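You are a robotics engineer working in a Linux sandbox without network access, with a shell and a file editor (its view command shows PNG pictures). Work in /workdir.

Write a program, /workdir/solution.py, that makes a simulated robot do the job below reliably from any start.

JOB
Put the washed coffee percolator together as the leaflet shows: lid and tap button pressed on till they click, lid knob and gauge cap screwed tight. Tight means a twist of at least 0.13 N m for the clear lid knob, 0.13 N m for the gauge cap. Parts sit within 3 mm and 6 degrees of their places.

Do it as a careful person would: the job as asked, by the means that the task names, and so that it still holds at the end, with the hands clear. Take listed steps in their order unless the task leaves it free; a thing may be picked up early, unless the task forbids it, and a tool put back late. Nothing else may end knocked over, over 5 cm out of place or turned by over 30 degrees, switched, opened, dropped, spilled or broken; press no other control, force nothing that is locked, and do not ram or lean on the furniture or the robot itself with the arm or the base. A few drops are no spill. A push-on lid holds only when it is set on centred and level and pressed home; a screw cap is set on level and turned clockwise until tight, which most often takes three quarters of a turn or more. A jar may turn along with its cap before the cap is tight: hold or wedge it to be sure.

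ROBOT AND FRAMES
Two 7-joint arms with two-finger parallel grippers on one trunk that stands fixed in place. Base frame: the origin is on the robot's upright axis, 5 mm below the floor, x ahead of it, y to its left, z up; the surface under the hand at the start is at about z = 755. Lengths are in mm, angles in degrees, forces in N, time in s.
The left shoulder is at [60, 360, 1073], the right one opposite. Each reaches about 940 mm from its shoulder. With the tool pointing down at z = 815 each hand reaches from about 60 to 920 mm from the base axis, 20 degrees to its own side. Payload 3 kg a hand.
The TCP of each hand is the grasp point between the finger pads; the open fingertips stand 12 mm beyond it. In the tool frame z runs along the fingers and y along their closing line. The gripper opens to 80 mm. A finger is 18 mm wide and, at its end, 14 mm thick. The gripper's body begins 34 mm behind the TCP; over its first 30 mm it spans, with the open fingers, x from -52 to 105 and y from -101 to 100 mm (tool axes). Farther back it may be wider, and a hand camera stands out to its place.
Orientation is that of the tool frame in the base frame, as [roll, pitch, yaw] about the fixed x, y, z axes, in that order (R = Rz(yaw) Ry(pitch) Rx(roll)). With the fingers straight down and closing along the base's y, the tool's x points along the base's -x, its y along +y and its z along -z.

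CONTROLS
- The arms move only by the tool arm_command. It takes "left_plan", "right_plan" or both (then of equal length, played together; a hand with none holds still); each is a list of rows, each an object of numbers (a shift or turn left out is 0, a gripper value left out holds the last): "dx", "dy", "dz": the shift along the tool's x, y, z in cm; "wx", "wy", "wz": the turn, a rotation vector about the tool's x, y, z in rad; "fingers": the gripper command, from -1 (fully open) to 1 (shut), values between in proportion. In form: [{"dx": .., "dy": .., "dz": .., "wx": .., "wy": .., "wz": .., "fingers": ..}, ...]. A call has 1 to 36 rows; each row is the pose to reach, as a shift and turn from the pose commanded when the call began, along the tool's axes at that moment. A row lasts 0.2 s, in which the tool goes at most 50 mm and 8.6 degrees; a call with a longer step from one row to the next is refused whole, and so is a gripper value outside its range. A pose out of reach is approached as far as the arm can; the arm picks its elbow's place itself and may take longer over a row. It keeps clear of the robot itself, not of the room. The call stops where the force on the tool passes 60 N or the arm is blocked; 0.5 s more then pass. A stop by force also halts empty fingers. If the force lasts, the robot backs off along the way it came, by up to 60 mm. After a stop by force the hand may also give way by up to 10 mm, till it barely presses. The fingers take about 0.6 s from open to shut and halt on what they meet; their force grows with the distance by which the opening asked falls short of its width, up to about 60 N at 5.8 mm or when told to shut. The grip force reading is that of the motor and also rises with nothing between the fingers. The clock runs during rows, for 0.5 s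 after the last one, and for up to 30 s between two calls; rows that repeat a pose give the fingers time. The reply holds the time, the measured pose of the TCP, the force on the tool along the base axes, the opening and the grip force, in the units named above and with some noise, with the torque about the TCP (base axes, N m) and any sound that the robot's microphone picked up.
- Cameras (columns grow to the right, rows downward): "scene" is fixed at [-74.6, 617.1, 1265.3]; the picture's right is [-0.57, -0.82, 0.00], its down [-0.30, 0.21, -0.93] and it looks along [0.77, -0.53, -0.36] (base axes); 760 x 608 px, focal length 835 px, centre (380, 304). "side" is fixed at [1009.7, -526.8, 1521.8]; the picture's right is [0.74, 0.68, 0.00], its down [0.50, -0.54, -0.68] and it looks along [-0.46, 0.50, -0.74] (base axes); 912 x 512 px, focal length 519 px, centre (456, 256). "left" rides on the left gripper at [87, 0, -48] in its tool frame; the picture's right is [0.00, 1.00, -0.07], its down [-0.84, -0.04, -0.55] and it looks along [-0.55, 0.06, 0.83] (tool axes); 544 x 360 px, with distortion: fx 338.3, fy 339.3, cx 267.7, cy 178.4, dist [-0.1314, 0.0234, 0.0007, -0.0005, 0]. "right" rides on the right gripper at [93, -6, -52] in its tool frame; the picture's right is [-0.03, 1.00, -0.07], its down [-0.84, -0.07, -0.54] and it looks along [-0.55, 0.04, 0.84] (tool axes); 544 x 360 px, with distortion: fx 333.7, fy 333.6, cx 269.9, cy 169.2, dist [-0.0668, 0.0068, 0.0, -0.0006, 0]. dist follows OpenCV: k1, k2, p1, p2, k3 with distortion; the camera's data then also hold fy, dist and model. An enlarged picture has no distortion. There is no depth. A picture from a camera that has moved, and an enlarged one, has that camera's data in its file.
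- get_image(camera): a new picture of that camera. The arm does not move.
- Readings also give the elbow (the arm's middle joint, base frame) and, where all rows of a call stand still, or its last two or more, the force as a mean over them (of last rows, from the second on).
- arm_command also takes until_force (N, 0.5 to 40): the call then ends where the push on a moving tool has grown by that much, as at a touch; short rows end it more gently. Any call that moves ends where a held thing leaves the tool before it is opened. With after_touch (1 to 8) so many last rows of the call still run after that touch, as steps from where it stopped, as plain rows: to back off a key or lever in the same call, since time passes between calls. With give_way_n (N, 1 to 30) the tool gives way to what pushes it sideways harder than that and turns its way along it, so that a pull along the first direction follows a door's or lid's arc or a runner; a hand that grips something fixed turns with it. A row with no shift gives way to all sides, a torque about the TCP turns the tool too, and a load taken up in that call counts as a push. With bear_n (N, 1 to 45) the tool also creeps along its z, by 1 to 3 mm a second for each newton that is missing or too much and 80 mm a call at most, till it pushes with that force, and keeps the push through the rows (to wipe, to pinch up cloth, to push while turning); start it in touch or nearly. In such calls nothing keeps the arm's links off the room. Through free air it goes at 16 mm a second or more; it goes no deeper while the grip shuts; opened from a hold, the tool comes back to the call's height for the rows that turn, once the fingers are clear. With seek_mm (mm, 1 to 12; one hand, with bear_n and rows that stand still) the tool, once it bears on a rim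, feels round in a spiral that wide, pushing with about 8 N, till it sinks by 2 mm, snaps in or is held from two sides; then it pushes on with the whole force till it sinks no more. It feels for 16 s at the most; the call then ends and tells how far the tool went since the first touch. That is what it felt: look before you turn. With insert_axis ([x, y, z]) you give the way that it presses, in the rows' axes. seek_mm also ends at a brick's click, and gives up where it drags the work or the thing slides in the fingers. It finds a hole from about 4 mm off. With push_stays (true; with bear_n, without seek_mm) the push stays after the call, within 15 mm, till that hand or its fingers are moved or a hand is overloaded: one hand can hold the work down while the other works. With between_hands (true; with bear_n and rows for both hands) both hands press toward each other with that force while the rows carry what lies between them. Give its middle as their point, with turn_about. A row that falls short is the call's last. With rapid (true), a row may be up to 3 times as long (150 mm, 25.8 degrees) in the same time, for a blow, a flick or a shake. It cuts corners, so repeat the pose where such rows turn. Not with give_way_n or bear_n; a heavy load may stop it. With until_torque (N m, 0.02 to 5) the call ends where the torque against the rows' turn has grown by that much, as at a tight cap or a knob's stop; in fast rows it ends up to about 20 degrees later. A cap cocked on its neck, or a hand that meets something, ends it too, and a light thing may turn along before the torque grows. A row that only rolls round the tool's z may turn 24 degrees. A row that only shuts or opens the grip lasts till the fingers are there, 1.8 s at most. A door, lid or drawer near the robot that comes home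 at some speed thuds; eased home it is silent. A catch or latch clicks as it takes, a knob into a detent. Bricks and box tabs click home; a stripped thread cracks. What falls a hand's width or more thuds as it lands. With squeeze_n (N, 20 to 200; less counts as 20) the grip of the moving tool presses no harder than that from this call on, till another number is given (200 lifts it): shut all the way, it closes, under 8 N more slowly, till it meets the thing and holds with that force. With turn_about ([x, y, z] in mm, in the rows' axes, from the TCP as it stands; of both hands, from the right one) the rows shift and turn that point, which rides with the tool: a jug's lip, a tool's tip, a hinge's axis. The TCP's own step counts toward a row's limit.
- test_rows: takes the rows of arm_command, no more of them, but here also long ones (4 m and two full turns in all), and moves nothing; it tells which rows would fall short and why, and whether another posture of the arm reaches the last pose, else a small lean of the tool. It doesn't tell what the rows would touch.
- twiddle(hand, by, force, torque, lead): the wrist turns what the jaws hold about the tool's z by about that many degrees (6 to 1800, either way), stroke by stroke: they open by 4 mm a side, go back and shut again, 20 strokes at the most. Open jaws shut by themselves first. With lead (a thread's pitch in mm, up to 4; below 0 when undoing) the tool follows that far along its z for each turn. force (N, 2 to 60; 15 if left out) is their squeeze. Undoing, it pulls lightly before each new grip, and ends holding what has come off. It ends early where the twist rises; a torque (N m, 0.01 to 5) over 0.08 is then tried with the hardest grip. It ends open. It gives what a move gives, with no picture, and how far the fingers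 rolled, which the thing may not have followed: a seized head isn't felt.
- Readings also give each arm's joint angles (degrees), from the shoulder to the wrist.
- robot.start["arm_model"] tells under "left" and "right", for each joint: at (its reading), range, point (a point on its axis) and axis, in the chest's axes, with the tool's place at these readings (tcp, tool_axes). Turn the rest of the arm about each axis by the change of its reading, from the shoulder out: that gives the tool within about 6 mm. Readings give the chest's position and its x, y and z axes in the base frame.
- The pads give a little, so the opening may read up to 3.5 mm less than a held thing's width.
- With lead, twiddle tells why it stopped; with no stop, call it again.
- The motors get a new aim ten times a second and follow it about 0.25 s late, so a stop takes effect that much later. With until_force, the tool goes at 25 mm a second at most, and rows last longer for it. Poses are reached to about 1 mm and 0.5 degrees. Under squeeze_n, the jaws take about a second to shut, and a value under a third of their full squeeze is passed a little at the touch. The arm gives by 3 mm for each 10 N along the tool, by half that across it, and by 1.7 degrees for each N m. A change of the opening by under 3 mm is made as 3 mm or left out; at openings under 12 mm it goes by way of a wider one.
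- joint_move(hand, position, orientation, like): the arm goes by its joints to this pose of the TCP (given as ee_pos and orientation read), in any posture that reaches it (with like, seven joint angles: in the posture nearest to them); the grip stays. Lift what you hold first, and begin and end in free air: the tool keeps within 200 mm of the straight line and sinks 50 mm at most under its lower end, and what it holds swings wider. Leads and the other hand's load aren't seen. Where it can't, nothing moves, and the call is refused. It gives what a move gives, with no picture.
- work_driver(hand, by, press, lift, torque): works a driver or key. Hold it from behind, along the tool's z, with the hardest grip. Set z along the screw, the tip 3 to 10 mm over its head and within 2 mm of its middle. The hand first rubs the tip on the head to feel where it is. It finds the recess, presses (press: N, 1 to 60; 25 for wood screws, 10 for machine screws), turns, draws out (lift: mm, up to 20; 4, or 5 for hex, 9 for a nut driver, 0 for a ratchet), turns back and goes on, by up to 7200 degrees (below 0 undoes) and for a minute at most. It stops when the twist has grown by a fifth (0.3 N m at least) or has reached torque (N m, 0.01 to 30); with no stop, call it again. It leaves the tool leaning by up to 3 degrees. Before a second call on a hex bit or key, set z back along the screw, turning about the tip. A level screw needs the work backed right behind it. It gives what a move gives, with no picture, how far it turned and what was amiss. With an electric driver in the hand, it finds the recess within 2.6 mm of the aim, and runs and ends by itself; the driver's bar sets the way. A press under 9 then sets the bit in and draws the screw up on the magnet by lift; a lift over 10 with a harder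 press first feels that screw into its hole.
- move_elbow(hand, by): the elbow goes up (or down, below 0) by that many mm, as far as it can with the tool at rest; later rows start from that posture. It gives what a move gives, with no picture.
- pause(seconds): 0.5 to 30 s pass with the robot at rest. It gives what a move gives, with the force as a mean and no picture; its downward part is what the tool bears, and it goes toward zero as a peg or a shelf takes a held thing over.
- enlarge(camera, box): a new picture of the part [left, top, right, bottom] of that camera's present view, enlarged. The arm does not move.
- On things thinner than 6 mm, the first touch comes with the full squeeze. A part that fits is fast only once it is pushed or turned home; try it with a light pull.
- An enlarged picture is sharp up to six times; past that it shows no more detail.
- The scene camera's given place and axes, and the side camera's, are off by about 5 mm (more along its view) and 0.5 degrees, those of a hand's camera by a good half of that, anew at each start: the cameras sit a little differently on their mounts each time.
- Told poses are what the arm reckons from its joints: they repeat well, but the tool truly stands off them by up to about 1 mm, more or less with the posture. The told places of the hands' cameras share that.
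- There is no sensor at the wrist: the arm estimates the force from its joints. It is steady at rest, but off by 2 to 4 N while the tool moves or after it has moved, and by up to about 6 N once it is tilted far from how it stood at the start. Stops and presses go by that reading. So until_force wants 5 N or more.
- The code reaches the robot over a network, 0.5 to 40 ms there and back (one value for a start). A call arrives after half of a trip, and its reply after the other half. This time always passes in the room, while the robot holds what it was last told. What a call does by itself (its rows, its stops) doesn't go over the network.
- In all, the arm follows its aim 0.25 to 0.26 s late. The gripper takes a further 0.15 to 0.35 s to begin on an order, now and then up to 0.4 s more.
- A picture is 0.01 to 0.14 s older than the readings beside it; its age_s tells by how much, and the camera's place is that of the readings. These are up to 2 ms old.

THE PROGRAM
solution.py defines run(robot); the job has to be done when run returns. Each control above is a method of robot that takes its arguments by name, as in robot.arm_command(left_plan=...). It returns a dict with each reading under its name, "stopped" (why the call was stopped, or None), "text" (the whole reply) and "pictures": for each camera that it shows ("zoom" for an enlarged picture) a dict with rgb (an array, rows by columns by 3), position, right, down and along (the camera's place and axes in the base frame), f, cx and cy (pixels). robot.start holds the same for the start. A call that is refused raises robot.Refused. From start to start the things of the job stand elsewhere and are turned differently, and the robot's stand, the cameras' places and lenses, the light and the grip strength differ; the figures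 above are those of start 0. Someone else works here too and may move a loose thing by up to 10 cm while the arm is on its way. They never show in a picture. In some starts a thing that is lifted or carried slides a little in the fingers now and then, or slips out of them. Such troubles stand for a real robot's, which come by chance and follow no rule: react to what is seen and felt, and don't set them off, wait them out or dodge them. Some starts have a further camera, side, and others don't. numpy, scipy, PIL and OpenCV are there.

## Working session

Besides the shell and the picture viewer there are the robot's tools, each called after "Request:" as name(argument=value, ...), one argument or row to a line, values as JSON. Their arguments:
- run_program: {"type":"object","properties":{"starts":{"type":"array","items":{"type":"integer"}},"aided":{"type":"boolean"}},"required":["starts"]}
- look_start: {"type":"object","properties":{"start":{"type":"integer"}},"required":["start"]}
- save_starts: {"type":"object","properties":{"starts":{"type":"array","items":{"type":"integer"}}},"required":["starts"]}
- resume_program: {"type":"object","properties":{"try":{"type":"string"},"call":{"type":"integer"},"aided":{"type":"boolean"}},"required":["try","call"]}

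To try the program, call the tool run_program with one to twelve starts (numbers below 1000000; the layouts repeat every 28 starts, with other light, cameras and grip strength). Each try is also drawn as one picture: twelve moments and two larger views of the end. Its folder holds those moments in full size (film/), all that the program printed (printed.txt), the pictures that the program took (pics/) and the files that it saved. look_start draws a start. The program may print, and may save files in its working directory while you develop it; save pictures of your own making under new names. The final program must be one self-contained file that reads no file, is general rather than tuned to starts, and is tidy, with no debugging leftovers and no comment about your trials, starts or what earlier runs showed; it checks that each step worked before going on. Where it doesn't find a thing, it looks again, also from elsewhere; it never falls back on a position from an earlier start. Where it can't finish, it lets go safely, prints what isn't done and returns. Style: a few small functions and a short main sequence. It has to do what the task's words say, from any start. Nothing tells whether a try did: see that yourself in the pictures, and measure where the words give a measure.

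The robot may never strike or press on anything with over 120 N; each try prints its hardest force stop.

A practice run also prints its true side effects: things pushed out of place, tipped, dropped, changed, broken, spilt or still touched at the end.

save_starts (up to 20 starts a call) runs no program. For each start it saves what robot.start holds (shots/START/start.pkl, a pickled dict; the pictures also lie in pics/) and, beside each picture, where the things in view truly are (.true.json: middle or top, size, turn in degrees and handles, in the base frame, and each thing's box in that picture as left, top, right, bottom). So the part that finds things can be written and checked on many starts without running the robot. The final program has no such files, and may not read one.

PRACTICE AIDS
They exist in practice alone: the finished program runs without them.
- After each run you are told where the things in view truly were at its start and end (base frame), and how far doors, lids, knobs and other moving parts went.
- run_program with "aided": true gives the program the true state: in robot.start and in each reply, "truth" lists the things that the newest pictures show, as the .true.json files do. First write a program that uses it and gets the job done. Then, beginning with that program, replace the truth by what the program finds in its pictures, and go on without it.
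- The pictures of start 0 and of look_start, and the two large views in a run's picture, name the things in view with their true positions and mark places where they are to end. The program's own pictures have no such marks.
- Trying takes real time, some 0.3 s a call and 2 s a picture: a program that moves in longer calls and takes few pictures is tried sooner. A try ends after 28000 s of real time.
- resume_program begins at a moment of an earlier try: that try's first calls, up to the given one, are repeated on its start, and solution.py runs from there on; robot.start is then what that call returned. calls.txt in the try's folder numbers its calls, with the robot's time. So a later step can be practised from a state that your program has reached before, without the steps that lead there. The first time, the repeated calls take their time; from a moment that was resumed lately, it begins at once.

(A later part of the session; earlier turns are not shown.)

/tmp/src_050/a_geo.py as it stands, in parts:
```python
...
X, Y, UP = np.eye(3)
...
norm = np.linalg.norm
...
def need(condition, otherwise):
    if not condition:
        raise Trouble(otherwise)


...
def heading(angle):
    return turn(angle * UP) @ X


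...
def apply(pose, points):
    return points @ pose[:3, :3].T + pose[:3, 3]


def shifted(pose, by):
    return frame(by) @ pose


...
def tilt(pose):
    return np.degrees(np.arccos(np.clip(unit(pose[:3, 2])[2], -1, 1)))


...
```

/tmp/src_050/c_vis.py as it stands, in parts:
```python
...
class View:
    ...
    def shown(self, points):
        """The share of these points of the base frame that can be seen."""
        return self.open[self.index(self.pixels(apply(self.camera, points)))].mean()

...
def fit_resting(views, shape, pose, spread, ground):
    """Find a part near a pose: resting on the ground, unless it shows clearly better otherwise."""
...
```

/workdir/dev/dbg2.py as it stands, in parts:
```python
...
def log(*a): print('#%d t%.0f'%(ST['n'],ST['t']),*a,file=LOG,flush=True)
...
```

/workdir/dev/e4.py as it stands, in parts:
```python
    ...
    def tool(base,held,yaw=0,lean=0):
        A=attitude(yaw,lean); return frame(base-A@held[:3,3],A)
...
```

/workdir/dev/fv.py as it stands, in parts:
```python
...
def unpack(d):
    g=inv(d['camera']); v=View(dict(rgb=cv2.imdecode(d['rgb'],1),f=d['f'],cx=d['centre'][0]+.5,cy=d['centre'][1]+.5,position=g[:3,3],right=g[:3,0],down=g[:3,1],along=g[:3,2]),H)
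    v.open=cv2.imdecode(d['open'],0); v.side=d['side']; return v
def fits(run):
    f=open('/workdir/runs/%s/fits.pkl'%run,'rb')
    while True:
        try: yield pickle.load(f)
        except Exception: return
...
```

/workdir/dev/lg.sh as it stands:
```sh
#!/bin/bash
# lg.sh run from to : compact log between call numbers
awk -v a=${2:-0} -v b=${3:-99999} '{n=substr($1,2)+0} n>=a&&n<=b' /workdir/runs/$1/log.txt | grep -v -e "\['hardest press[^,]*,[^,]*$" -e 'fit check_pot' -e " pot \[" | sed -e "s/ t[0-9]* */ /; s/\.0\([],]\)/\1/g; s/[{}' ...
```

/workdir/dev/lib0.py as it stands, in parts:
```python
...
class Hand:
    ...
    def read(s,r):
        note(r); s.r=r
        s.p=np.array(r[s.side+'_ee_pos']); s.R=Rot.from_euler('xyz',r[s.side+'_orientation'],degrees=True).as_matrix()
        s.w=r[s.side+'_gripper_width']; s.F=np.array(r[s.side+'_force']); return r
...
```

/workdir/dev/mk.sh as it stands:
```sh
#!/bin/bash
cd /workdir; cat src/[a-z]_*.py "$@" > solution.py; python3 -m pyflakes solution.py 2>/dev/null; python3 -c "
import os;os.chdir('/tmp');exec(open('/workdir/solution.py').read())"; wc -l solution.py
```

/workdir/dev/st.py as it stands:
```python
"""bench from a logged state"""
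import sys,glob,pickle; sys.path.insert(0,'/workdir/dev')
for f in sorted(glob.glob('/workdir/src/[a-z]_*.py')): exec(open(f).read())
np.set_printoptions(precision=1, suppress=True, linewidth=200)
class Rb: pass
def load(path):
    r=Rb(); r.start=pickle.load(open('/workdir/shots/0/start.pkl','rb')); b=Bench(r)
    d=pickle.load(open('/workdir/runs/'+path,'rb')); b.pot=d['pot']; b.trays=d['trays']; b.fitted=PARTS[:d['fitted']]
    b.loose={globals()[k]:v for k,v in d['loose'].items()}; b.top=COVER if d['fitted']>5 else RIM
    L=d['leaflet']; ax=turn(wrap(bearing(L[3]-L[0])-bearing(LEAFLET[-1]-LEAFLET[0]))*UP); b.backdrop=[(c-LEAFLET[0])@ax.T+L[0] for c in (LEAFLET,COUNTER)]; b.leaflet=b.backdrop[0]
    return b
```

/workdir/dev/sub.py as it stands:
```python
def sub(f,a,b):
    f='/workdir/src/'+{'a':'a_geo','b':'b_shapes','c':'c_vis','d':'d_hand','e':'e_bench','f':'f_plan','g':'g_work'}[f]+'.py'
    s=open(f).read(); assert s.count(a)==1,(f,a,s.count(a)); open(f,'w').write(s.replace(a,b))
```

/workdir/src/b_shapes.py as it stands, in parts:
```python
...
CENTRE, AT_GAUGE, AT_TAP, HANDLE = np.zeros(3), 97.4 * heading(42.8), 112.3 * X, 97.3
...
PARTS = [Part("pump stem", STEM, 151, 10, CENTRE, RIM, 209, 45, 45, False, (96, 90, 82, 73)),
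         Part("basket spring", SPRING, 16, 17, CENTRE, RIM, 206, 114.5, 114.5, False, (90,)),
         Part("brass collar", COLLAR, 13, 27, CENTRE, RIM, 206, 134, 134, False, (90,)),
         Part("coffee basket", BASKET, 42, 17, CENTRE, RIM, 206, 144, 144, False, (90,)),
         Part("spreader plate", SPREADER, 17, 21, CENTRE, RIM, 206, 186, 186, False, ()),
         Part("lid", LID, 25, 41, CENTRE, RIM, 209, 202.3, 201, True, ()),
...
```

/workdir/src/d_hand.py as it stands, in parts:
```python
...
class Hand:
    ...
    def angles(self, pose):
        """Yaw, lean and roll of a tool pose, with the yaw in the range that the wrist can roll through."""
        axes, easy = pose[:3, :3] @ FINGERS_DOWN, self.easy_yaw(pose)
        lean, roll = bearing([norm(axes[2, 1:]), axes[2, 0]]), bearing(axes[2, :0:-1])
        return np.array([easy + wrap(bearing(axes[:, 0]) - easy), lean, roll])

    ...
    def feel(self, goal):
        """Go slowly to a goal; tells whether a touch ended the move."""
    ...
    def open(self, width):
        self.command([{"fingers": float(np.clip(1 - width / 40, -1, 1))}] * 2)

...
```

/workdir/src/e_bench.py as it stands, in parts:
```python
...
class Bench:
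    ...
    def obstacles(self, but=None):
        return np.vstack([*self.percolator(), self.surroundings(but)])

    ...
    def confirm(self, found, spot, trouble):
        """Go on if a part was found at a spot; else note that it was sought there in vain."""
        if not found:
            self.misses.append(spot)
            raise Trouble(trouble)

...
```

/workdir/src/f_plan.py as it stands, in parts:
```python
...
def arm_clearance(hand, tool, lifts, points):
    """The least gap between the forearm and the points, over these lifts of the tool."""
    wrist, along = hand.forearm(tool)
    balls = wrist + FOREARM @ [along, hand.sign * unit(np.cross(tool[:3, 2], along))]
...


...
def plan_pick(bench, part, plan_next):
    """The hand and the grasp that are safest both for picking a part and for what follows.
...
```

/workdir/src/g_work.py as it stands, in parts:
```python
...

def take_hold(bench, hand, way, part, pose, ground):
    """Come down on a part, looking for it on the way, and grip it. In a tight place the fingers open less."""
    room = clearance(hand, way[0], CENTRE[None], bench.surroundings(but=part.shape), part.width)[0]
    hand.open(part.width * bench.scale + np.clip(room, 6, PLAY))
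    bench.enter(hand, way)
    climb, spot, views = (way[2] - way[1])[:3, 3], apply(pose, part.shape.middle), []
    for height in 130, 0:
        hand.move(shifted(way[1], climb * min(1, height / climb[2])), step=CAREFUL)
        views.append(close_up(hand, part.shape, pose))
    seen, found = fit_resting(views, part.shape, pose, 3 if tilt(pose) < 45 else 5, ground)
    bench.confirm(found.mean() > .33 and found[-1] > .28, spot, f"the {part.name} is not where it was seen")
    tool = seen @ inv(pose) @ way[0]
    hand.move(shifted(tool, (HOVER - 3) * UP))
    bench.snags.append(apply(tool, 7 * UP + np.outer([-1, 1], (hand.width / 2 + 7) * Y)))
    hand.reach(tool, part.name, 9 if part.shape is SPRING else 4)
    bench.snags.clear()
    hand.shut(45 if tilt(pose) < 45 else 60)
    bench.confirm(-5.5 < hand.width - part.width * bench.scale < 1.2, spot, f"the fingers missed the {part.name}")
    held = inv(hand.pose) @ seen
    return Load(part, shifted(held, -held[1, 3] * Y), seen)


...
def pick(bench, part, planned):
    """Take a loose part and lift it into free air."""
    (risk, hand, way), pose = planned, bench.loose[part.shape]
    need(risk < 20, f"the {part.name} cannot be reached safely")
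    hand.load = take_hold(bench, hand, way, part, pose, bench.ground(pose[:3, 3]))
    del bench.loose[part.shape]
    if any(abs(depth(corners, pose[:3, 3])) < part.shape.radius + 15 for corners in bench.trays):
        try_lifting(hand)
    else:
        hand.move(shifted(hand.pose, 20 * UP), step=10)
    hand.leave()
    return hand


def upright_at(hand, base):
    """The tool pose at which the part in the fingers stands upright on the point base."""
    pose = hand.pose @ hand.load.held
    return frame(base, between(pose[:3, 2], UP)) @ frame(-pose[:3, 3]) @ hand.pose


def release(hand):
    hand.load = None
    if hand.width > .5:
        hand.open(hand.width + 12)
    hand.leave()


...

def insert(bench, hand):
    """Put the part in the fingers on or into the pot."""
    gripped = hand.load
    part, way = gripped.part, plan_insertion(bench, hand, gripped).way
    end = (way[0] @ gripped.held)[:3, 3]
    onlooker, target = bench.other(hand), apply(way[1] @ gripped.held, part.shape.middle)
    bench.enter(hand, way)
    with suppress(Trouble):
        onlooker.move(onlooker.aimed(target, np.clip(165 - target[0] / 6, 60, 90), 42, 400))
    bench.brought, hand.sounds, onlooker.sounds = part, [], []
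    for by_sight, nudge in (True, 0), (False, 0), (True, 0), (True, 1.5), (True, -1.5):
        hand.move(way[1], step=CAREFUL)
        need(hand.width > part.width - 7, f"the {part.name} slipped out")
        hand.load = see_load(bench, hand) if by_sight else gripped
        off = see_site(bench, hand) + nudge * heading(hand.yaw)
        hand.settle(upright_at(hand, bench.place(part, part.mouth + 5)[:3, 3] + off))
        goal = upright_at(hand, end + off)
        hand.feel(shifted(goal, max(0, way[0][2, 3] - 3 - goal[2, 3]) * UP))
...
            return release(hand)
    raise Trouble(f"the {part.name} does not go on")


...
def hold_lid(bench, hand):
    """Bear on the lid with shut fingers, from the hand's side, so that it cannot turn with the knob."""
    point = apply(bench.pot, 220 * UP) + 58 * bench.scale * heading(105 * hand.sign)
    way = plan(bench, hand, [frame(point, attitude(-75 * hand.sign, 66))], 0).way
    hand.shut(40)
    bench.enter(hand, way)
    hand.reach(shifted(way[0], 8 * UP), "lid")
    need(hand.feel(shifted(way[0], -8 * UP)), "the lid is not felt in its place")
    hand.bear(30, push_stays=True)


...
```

View /tmp/fv.png

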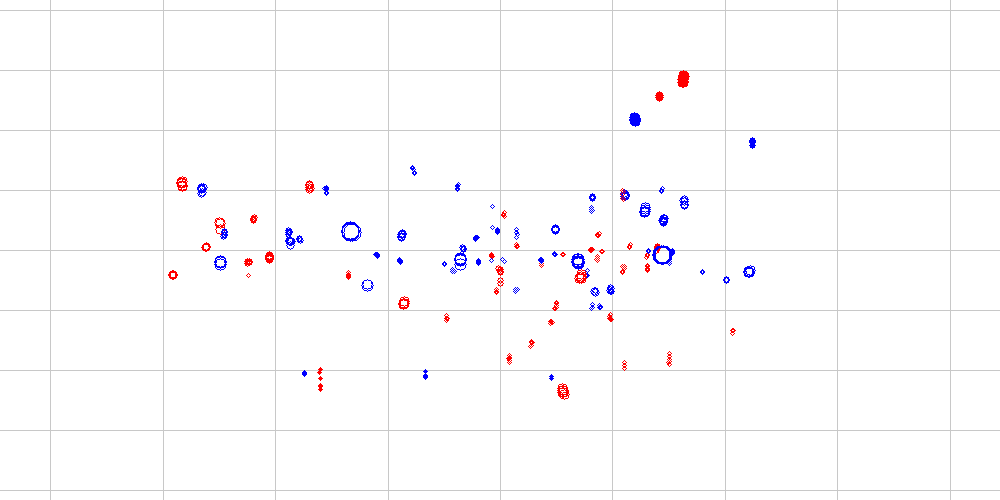

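```bash
cd /workdir && ls runs/054_start163/state* runs/053_start144/state* runs/054_start188/state* | sed 's/.*start//' | tr '\n' ' '; cat > /tmp/a.py <<'E'
exec(open('/workdir/dev/st.py').read())
import os
def near(run,n): return run+'/state%d.pkl'%max(k for k in (int(f[5:-4]) for f in os.listdir('runs/'+run) if f.startswith('state')) if k<=n)
raw=arm_clearance
for run,n,k,pot in ('054_start163',603,9,None),('053_start144',582,9,None),('054_start188',107,1,(476,-139)),('054_start188',107,1,(472,-85)):
    b=load(near(run,n))
    if pot: b.pot[:2,3]=pot
    for name,arm_clearance in ('hard',raw),('soft',lambda *a:(raw(*a)-10)/3),('softer',lambda *a:(raw(*a)-20)/4),('softer+',lambda *a:(raw(*a)-35)/4):
        p=plan_pick(b,PARTS[k],plan_insertion); print(run,name,p.hand.side,'%.1f'%p.risk,p.hand.angles(p.way[0]),p.way[0][2,3].round(),'gap %.0f'%raw(p.hand,p.way[0],np.array([CENTRE,30*UP]),b.obstacles(PARTS[k].shape)))
E
OMP_NUM_THREADS=1 python3 /tmp/a.py; W=130 N=100 dev/lg.sh 054_start188 100 160 | grep  "plan_pick\|carried\|leant\|TROUBLE"; grep " pot \[" runs/054_start188/log.txt | head -5 | cut -c1-60
```

```text
144/state103.pkl 144/state133.pkl 144/state165.pkl 144/state198.pkl 144/state230.pkl 144/state290.pkl 144/state30.pkl 144/state392.pkl 144/state425.pkl 144/state579.pkl 144/state594.pkl 163/state104.pkl 163/state134.pkl 163/state167.pkl 163/state183.pkl 163/state238.pkl 163/state274.pkl 163/state30.pkl 163/state329.pkl 163/state441.pkl 163/state472.pkl 163/state600.pkl 163/state612.pkl 163/state648.pkl 188/state101.pkl 188/state160.pkl 188/state208.pkl 188/state241.pkl 188/state275.pkl 188/state30.pkl 188/state330.pkl 188/state431.pkl 188/state463.pkl 188/state618.pkl 188/state680.pkl 188/state699.pkl 188/state718.pkl 188/state748.pkl 054_start163 hard left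 5.6 [30. 12.  0.] 785.0 gap 0
054_start163 soft left 6.7 [30. 16. -0.] 779.0 gap 13
054_start163 softer left 9.1 [30. 16. -0.] 779.0 gap 13
054_start163 softer+ left 10.9 [-45.  23.  -0.] 786.0 gap 35
053_start144 hard left 1.6 [15. 16. -0.] 776.0 gap 54
053_start144 soft left 1.6 [15. 16. -0.] 776.0 gap 54
053_start144 softer left 1.7 [15. 16. -0.] 776.0 gap 54
053_start144 softer+ left 1.9 [15. 16. -0.] 776.0 gap 54
054_start188 hard right 12.6 [-30.   3.  -0.] 773.0 gap -3
054_start188 soft right 14.5 [-30.   3.  -0.] 773.0 gap -3
054_start188 softer right 17.1 [-30.   3.  -0.] 773.0 gap -3
054_start188 softer+ right 27.5 [-30.   3.  -0.] 773.0 gap -3
054_start188 hard right 11.6 [-30.   3.  -0.] 773.0 gap -3
054_start188 soft right 14.1 [-30.   3.  -0.] 773.0 gap -3
054_start188 softer right 16.8 [-30.   3.  -0.] 773.0 gap -3
054_start188 softer+ right 27.0 [-30.   3.  -0.] 773.0 gap -3
#104 plan_pick right risk 305.71 [717.1 -142.63 772.88] [-45. 3. -0.] up [0. 0. 259.]
#120 carried pot 0 [-125. 0. 0.]
#120 plan_pick right risk 57.35 [717.1 -142.63 779.01] [-30. 0. 0.] up [0. 0. 253.]
#133 carried pot 0 [-17.1 46.98 0.]
#133 plan_pick right risk 17.85 [717.1 -142.63 772.88] [-30. 3. -0.] up [-57. 0. 259.]
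#32 t40  pot [ 601.96 -139.06  756.57] S 1.024 face 161.0 tr
#71 t113  pot [ 599.34 -137.47  756.57] S 1.024 face -171.5 
#104 t167  pot [ 599.15 -137.37  756.57] S 1.024 face -171.5
#120 t224  pot [ 495.83 -128.59  756.57] S 1.024 face -167.5
#133 t277  pot [476.42 -80.04 756.57] S 1.024 face -168.5 tr
```

```bash
cd /workdir && cat > /tmp/e.py <<'E'
import sys; sys.path.insert(0,'dev')
from sub import sub
sub('g','''def take_hold(bench, hand, way, part, pose, ground):''','''def see_part(bench, views, part, pose, ground):
    """Where exactly a part rests. If it shows in each view but not in the very same place, the last view counts."""
    spread = 3 if tilt(pose) < 45 else 5
    seen, found = fit_resting(views, part.shape, pose, spread, ground)
    if found.mean() < .33 or found[-1] < .28:
        for view in views:
            seen, found = fit_resting([view], part.shape, pose, spread, ground)
            bench.confirm(found[0] > .45 or not view.shown(apply(pose, part.shape.cloud)),
                          apply(pose, part.shape.middle), f"the {part.name} is not where it was seen")
    return seen


def take_hold(bench, hand, way, part, pose, ground):''')
sub('g','''    climb, spot, views = (way[2] - way[1])[:3, 3], apply(pose, part.shape.middle), []''','''    climb, views = (way[2] - way[1])[:3, 3], []''')
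sub('g','''    seen, found = fit_resting(views, part.shape, pose, 3 if tilt(pose) < 45 else 5, ground)
    bench.confirm(found.mean() > .33 and found[-1] > .28, spot, f"the {part.name} is not where it was seen")
''','''    seen = see_part(bench, views, part, pose, ground)
''')
sub('g','''    bench.confirm(-5.5 < hand.width - part.width * bench.scale < 1.2, spot, f"the fingers missed the {part.name}")''',
'''    bench.confirm(-5.5 < hand.width - part.width * bench.scale < 1.2,
                  apply(pose, part.shape.middle), f"the fingers missed the {part.name}")''')
sub('g','''        goal = upright_at(hand, end + off)
        hand.feel(shifted(goal, max(0, way[0][2, 3] - 3 - goal[2, 3]) * UP))
        if (hand.pose @ hand.load.held)[2, 3] < (end + off)[2] + 6:
            return release(hand)
''','''        if lower(hand, end + off, way[0][2, 3] - 3):
            return release(hand)
''')
sub('g','''def insert(bench, hand):''','''def lower(hand, base, limit):
    """Lower the held part onto the point base, with the tool no lower than limit; tells whether it got there.

    After a touch it goes straight on, so that a chamfer can guide it.
    """
    goal = upright_at(hand, base)
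    bottom = max(goal[2, 3], limit)
    for _ in range(3):
        hand.feel(shifted(goal, (bottom - goal[2, 3]) * UP))
        if (hand.pose @ hand.load.held)[2, 3] < base[2] + 6:
            return True
        goal = hand.pose
    return False


def insert(bench, hand):''')
sub('g','58 * bench.scale * heading(105','62 * bench.scale * heading(105')
sub('g','need(risk < 20,','need(risk < 25,')
sub('f','''    """The least gap between the forearm and the points, over these lifts of the tool."""''',
'''    """The least gap between the forearm and the points over these lifts, softened since the arm picks its posture."""''')
sub('f','''    return cdist((balls + lifts[:, None]).reshape(-1, 3), points).min(initial=999) - 63''',
'''    return (cdist((balls + lifts[:, None]).reshape(-1, 3), points).min(initial=999) - 78 - 10 * hand.failures) / 4''')
E
python3 /tmp/e.py; dev/mk.sh dev/dbg2.py; for r in 054_start146 054_start156 054_start157 054_start163 054_start164; do grep -B2 "TROUBLE.*\(not where\|left the tool\)" runs/$r/log.txt | grep -v "^--" | awk 'NR%3!=1' | cut -c1-210; done
```

```text
1516 solution.py
#84 t137  fit take_hold STEM [0.28 0.28] d [ 5.72 -9.45 -0.02] at [583.6 213.8 778.3] tilt 89.0 true [586.0, 212.0, 773.0] tilt 94 z[747.0, 800.0] yaw -54.0
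#84 t137 !! TROUBLE the pump stem is not where it was seen @ ['fetch', 'pick', 'take_hold', 'confirm'] true [586.0, 212.0, 773.0] tilt 94 z[747.0, 800.0] yaw -54.0
#312 t521    right {} [ 813.2 -160.8  866.9] yaw 60 F [1.5, 2.1, -0.2] Tz -0.11 w 10.8 ['stopped in row 4 (right hand): the held thing left the tool; the commanded pose is now the measured one']
#312 t521 !! TROUBLE stopped in row 4 (right hand): the held thing left the tool; the commanded pose is now the measured one @ ['fetch', 'pick', 'leave', 'move'] true [827.0, -161.0, 775.0] tilt 0 z[759.0, 791.
#137 t210  fit take_hold COLLAR [0.28 0.3 ] d [-0.67 -1.05  0.69] at [ 483.7 -212.8  754.3] tilt 0.0 true [614.0, 457.0, 754.0] tilt 0 z[749.0, 759.0] yaw 33.0
#137 t210 !! TROUBLE the brass collar is not where it was seen @ ['fetch', 'pick', 'take_hold', 'confirm'] true [614.0, 457.0, 754.0] tilt 0 z[749.0, 759.0] yaw 33.0
#128 t203  fit take_hold COLLAR [0.73 0.07] d [ 0.14 -0.12  0.28] at [ 397.9 -244.6  753.6] tilt 0.0 true [417.0, -192.0, 754.0] tilt 0 z[749.0, 759.0] yaw 172.0
#128 t203 !! TROUBLE the brass collar is not where it was seen @ ['fetch', 'pick', 'take_hold', 'confirm'] true [417.0, -192.0, 754.0] tilt 0 z[749.0, 759.0] yaw 172.0
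#178 t298  fit take_hold BASKET [0.14 0.12] d [ 4.1  -9.72  0.42] at [ 675.4 -106.1  782.2] tilt 0.0 true [696.0, -141.0, 782.0] tilt 0 z[761.0, 803.0] yaw 61.0
#178 t298 !! TROUBLE the coffee basket is not where it was seen @ ['fetch', 'pick', 'take_hold', 'confirm'] true [696.0, -141.0, 782.0] tilt 0 z[761.0, 803.0] yaw 61.0
#291 t477  fit take_hold LID [0.69 0.09] d [ 0.13 -0.33  0.02] at [ 775.5 -283.2  766.3] tilt 0.0 true [756.0, -260.0, 766.0] tilt 0 z[750.0, 783.0] yaw -54.0
#291 t477 !! TROUBLE the lid is not where it was seen @ ['fetch', 'pick', 'take_hold', 'confirm'] true [756.0, -260.0, 766.0] tilt 0 z[750.0, 783.0] yaw -54.0
```

```bash
cd /workdir && cat > /tmp/a.py <<'E'
import sys,os; sys.argv=['x']; __name__='m'
exec(open('/workdir/dev/fv.py').read())
for run in sorted(os.listdir('runs')):
  if run[:3]>='036' and os.path.exists('runs/%s/fits.pkl'%run):
    L=open('runs/%s/log.txt'%run).read(); bad={int(n):t for n,t in re.findall(r'#(\d+) t\d+ !! TROUBLE the .* is not where.*true (\[.*?\])',L)}
    if not bad: continue
    for n,who,sn,vs,pose,fr,ab,p,f in fits(run):
      if who=='take_hold' and n in bad:
        t=np.array(eval(bad.pop(n))); S=globals()[sn]; V=[unpack(v) for v in vs]; g=apply(pose,S.cloud)[:,2].min()
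        r=[fit_resting([v],S,pose,3 if tilt(pose)<45 else 5,g) for v in V]
        print(run,n,sn,'off %.0f'%norm(t-apply(pose,S.middle)),f,np.array([x[1][0] for x in r]),'err %.1f'%norm(t-apply(r[-1][0],S.middle)),'ACCEPT'*all(x[1][0]>.45 or not v.shown(apply(pose,S.cloud)) for x,v in zip(r,V)))
E
OMP_NUM_THREADS=1 python3 /tmp/a.py
```

```text
037_start5 196 TUBE off 66 [0.15 0.06] [0.13 0.08] err 61.9 
037_start5 426 KNOB off 1 [0.52 0.26] [0.54 0.24] err 1.1 
037_start5 577 TUBE off 436 [0.1  0.28] [0.1  0.26] err 437.3 
037_start5 660 TUBE off 408 [0.45 0.34] [0.51 0.31] err 398.8 
037_start5 698 TUBE off 94 [0.35 0.28] [0.36 0.31] err 91.3 
037_start9 244 SPRING off 137 [0.06 0.26] [0.18 0.26] err 138.0 
037_start9 473 KNOB off 54 [0.55 0.06] [0.55 0.13] err 48.2 
048_start19 203 SPRING off 156 [0.34 0.17] [0.33 0.3 ] err 147.6 
048_start19 248 TUBE off 89 [0.11 0.07] [0.14 0.07] err 96.3 
048_start19 408 SPRING off 152 [0.32 0.12] [0.32 0.18] err 145.1 
048_start3 135 COLLAR off 58 [0.74 0.08] [0.74 0.12] err 59.4 
050_start44 105 STEM off 608 [0.26 0.21] [0.25 0.2 ] err 609.6 
050_start44 143 STEM off 729 [0.19 0.25] [0.21 0.29] err 728.3 
050_start44 182 STEM off 758 [0.2  0.25] [0.19 0.19] err 760.8 
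050_start44 221 STEM off 523 [0.25 0.32] [0.25 0.34] err 522.5 
050_start65 431 CAP off 80 [0.75 0.06] [0.74 0.12] err 76.9 
051_start41 117 SPRING off 56 [0.78 0.13] [0.74 0.19] err 48.1 
051_start8 178 COLLAR off 2 [0.   0.64] [0.   0.64] err 0.9 ACCEPT
051_start8 216 COLLAR off 1 [0.   0.66] [0.   0.66] err 1.1 ACCEPT
052_start20 436 BASKET off 30 [0.75 0.06] [0.75 0.09] err 30.7 
054_start146 84 STEM off 15 [0.29 0.31] [0.39 0.3 ] err 6.3 
054_start155 645 BUTTON off 1 [0.8  0.31] [0.83 0.73] err 1.7 ACCEPT
054_start155 683 BUTTON off 1 [0.81 0.33] [0.83 0.74] err 1.7 ACCEPT
054_start156 137 COLLAR off 681 [0.3  0.31] [0.3  0.31] err 682.3 
054_start157 128 COLLAR off 56 [0.73 0.08] [0.74 0.09] err 60.2 
054_start163 178 BASKET off 51 [0.13 0.12] [0.13 0.13] err 40.9 
054_start164 291 LID off 30 [0.7  0.08] [0.69 0.11] err 35.3 
054_start188 675 BUTTON off 2 [0.   0.63] [0.   0.63] err 1.9 ACCEPT
054_start188 694 BUTTON off 1 [0.   0.66] [0.   0.56] err 1.4 ACCEPT
054_start188 713 BUTTON off 1 [0.   0.65] [0.   0.55] err 1.2 ACCEPT
054_start188 762 BUTTON off 1 [0.   0.64] [0.   0.56] err 1.3 ACCEPT
```

Request:
run_program(
  starts=[165,166,167,179,182,174,183,216,172,191,184,181],
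  aided=true,
)

```text
start 165: the simulator could not run this start; take another

start 166: the simulator could not run this start; take another

start 167: the simulator could not run this start; take another

start 179: the simulator could not run this start; take another

start 182: the simulator could not run this start; take another

start 174: the simulator could not run this start; take another

start 183: the simulator could not run this start; take another

start 216: the program ran to its end; ended at 1431 s after 759 calls; force stops 0; side effects: none; picture: runs/055_start216/film.png
truly, at the start (base frame, mm): coffee percolator middle [579.0, -131.0, 864.0], turned -109.0 degrees; pump stem middle [586.0, 204.0, 845.0], turned 170.0 degrees; basket spring middle [719.0, -142.0, 767.0], turned 117.0 degrees; brass collar middle [548.0, 145.0, 767.0], turned 156.0 degrees; coffee basket middle [672.0, 92.0, 784.0], turned -138.0 degrees; spreader plate middle [673.0, 225.0, 771.0], turned 76.0 degrees; gauge tube middle [499.0, -460.0, 830.0], turned 20.0 degrees; percolator lid middle [669.0, -415.0, 779.0], turned -47.0 degrees; clear lid knob middle [559.0, -347.0, 777.0], turned 86.0 degrees; gauge cap middle [461.0, -424.0, 776.0], turned 49.0 degrees; tap button middle [481.0, -307.0, 773.0], turned -120.0 degrees; green parts tray middle [601.0, -406.0, 769.0], turned -107.0 degrees; coffee percolator leaflet middle [846.0, -157.0, 1043.0], turned -97.0 degrees; green parts tray middle [676.0, 158.0, 764.0], turned -92.0 degrees
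truly, at the end (base frame, mm): coffee percolator middle [561.0, -140.0, 864.0], turned -91.0 degrees; pump stem middle [586.0, -140.0, 886.0], turned 139.0 degrees; basket spring middle [585.0, -139.0, 885.0], turned -159.0 degrees; brass collar middle [586.0, -140.0, 900.0], turned 58.0 degrees; coffee basket middle [586.0, -140.0, 927.0], turned 154.0 degrees; spreader plate middle [585.0, -140.0, 958.0], turned 135.0 degrees; gauge tube middle [512.0, -207.0, 887.0], turned 58.0 degrees; percolator lid middle [587.0, -140.0, 981.0], turned -48.0 degrees; clear lid knob middle [587.0, -140.0, 1005.0], turned -85.0 degrees; gauge cap middle [512.0, -207.0, 947.0], turned -123.0 degrees; tap button middle [471.0, -139.0, 844.0], turned 77.0 degrees
truly, parts that move: mash mill crank turns from 0 (shut) to 360 (open) degrees: -0 at the start, -0 to -0 on the way, -0 at the end; cheese grater crank turns from 0 (shut) to 360 (open) degrees: -0 at the start, -0 to -0 on the way, -0 at the end
Trouble: something is in the way of the tap button
The percolator is put together.
t 1430.8 calls 759 cpu 239

start 172: the simulator could not run this start; take another

start 191: the simulator could not run this start; take another

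start 184: the simulator could not run this start; take another

start 181: the simulator could not run this start; take another
```

```bash
cd /workdir && df -h . /tmp && du -sh runs && free -m && ls && ls runs | tail -30 && wc -l src/*.py && cat dev/mk.sh
```

```text
Filesystem      Size  Used Avail Use% Mounted on
/dev/vda        252G   13G   69G  16% /
/dev/vda        252G   13G   69G  16% /
12G	runs
               total        used        free      shared  buff/cache   available
Mem:            3984         376        3579          13         271        3608
Swap:              0           0           0
__pycache__
dev
pics
runs
shots
solution.py
src
start0
053_start147
053_start149
053_start150
053_start151
053_start153
053_start160
054_start146
054_start154
054_start155
054_start156
054_start157
054_start159
054_start161
054_start162
054_start163
054_start164
054_start170
054_start188
055_start165
055_start166
055_start167
055_start172
055_start174
055_start179
055_start181
055_start182
055_start183
055_start184
055_start191
055_start216
  174 src/a_geo.py
   53 src/b_shapes.py
  173 src/c_vis.py
  165 src/d_hand.py
  260 src/e_bench.py
  195 src/f_plan.py
  420 src/g_work.py
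 1440 total
#!/bin/bash
cd /workdir; cat src/[a-z]_*.py "$@" > solution.py; python3 -m pyflakes solution.py 2>/dev/null; python3 -c "
import os;os.chdir('/tmp');exec(open('/workdir/solution.py').read())"; wc -l solution.py
```

```bash
cd /workdir && for d in runs/055_start165 runs/055_start166 runs/055_start191 runs/054_start154 runs/055_start216; do echo $d; ls -la $d | head -12; du -sh $d; done; for s in 165 166 167 172 174 179 181 182 183 184 191; do echo "== $s"; tail -n 2 runs/055_start$s/calls.txt 2>/dev/null | cut -c1-150; tail -n 2 runs/055_start$s/printed.txt 2>/dev/null| cut -c1-150; ls runs/055_start$s/pics 2>/dev/null | wc -l; done
```

```text
runs/055_start165
total 1944
drwxr-xr-x   4 agent agent    4096 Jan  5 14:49 .
drwxr-xr-x 153 agent agent    4096 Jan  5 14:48 ..
drwxr-xr-x   2 agent agent    4096 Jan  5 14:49 .link
-rw-r--r--   1 agent agent 1881062 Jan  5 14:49 fits.pkl
-rw-r--r--   1 agent agent    2987 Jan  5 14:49 joints.txt
-rw-r--r--   1 agent agent     388 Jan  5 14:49 log.txt
drwxr-xr-x   2 agent agent    4096 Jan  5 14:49 pics
-rw-r--r--   1 agent agent       0 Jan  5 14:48 printed.txt
-rw-r--r--   1 agent agent   76149 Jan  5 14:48 solution.py
-rw-r--r--   1 agent agent     961 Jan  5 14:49 state30.pkl
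15M	runs/055_start165
runs/055_start166
total 1776
drwxr-xr-x   4 agent agent    4096 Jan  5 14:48 .
drwxr-xr-x 153 agent agent    4096 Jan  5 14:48 ..
drwxr-xr-x   2 agent agent    4096 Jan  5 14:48 .link
-rw-r--r--   1 agent agent 1708247 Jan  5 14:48 fits.pkl
-rw-r--r--   1 agent agent    2982 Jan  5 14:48 joints.txt
-rw-r--r--   1 agent agent     724 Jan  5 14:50 log.txt
drwxr-xr-x   2 agent agent    4096 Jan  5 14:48 pics
-rw-r--r--   1 agent agent       0 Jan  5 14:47 printed.txt
-rw-r--r--   1 agent agent   76149 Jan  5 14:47 solution.py
-rw-r--r--   1 agent agent     961 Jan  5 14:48 state30.pkl
13M	runs/055_start166
runs/055_start191
total 1888
drwxr-xr-x   4 agent agent    4096 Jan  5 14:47 .
drwxr-xr-x 153 agent agent    4096 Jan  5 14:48 ..
drwxr-xr-x   2 agent agent    4096 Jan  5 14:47 .link
-rw-r--r--   1 agent agent 1826518 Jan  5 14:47 fits.pkl
-rw-r--r--   1 agent agent    2993 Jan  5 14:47 joints.txt
-rw-r--r--   1 agent agent    1395 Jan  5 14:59 log.txt
drwxr-xr-x   2 agent agent    4096 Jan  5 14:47 pics
-rw-r--r--   1 agent agent       0 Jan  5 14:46 printed.txt
-rw-r--r--   1 agent agent   76149 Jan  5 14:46 solution.py
-rw-r--r--   1 agent agent     961 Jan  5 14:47 state30.pkl
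14M	runs/055_start191
runs/054_start154
total 1968
drwxr-xr-x   4 agent agent    4096 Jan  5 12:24 .
drwxr-xr-x 153 agent agent    4096 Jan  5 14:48 ..
drwxr-xr-x   2 agent agent    4096 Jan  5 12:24 .link
-rw-r--r--   1 agent agent 1906565 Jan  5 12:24 fits.pkl
-rw-r--r--   1 agent agent    2987 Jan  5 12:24 joints.txt
-rw-r--r--   1 agent agent    1303 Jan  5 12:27 log.txt
drwxr-xr-x   2 agent agent    4096 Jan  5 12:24 pics
-rw-r--r--   1 agent agent       0 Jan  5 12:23 printed.txt
-rw-r--r--   1 agent agent   75223 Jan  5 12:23 solution.py
-rw-r--r--   1 agent agent     961 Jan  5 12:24 state30.pkl
15M	runs/054_start154
runs/055_start216
total 60468
drwxr-xr-x   4 agent agent     4096 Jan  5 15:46 .
drwxr-xr-x 153 agent agent     4096 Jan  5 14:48 ..
-rw-r--r--   1 agent agent    17536 Jan  1  1970 calls.txt
drwxr-xr-x   2 agent agent     4096 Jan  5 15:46 film
-rw-r--r--   1 agent agent  1502818 Jan  1  1970 film.png
-rw-r--r--   1 agent agent 60105093 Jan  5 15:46 fits.pkl
-rw-r--r--   1 agent agent    79958 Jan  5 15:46 joints.txt
-rw-r--r--   1 agent agent    40160 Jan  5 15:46 log.txt
drwxr-xr-x   2 agent agent    16384 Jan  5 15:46 pics
-rw-r--r--   1 agent agent      110 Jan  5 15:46 printed.txt
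-rw-r--r--   1 agent agent    76149 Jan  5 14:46 solution.py
113M	runs/055_start216
== 165
80
== 166
80
== 167
80
== 172
80
== 174
80
== 179
80
== 181
80
== 182
80
== 183
80
== 184
80
== 191
80
```

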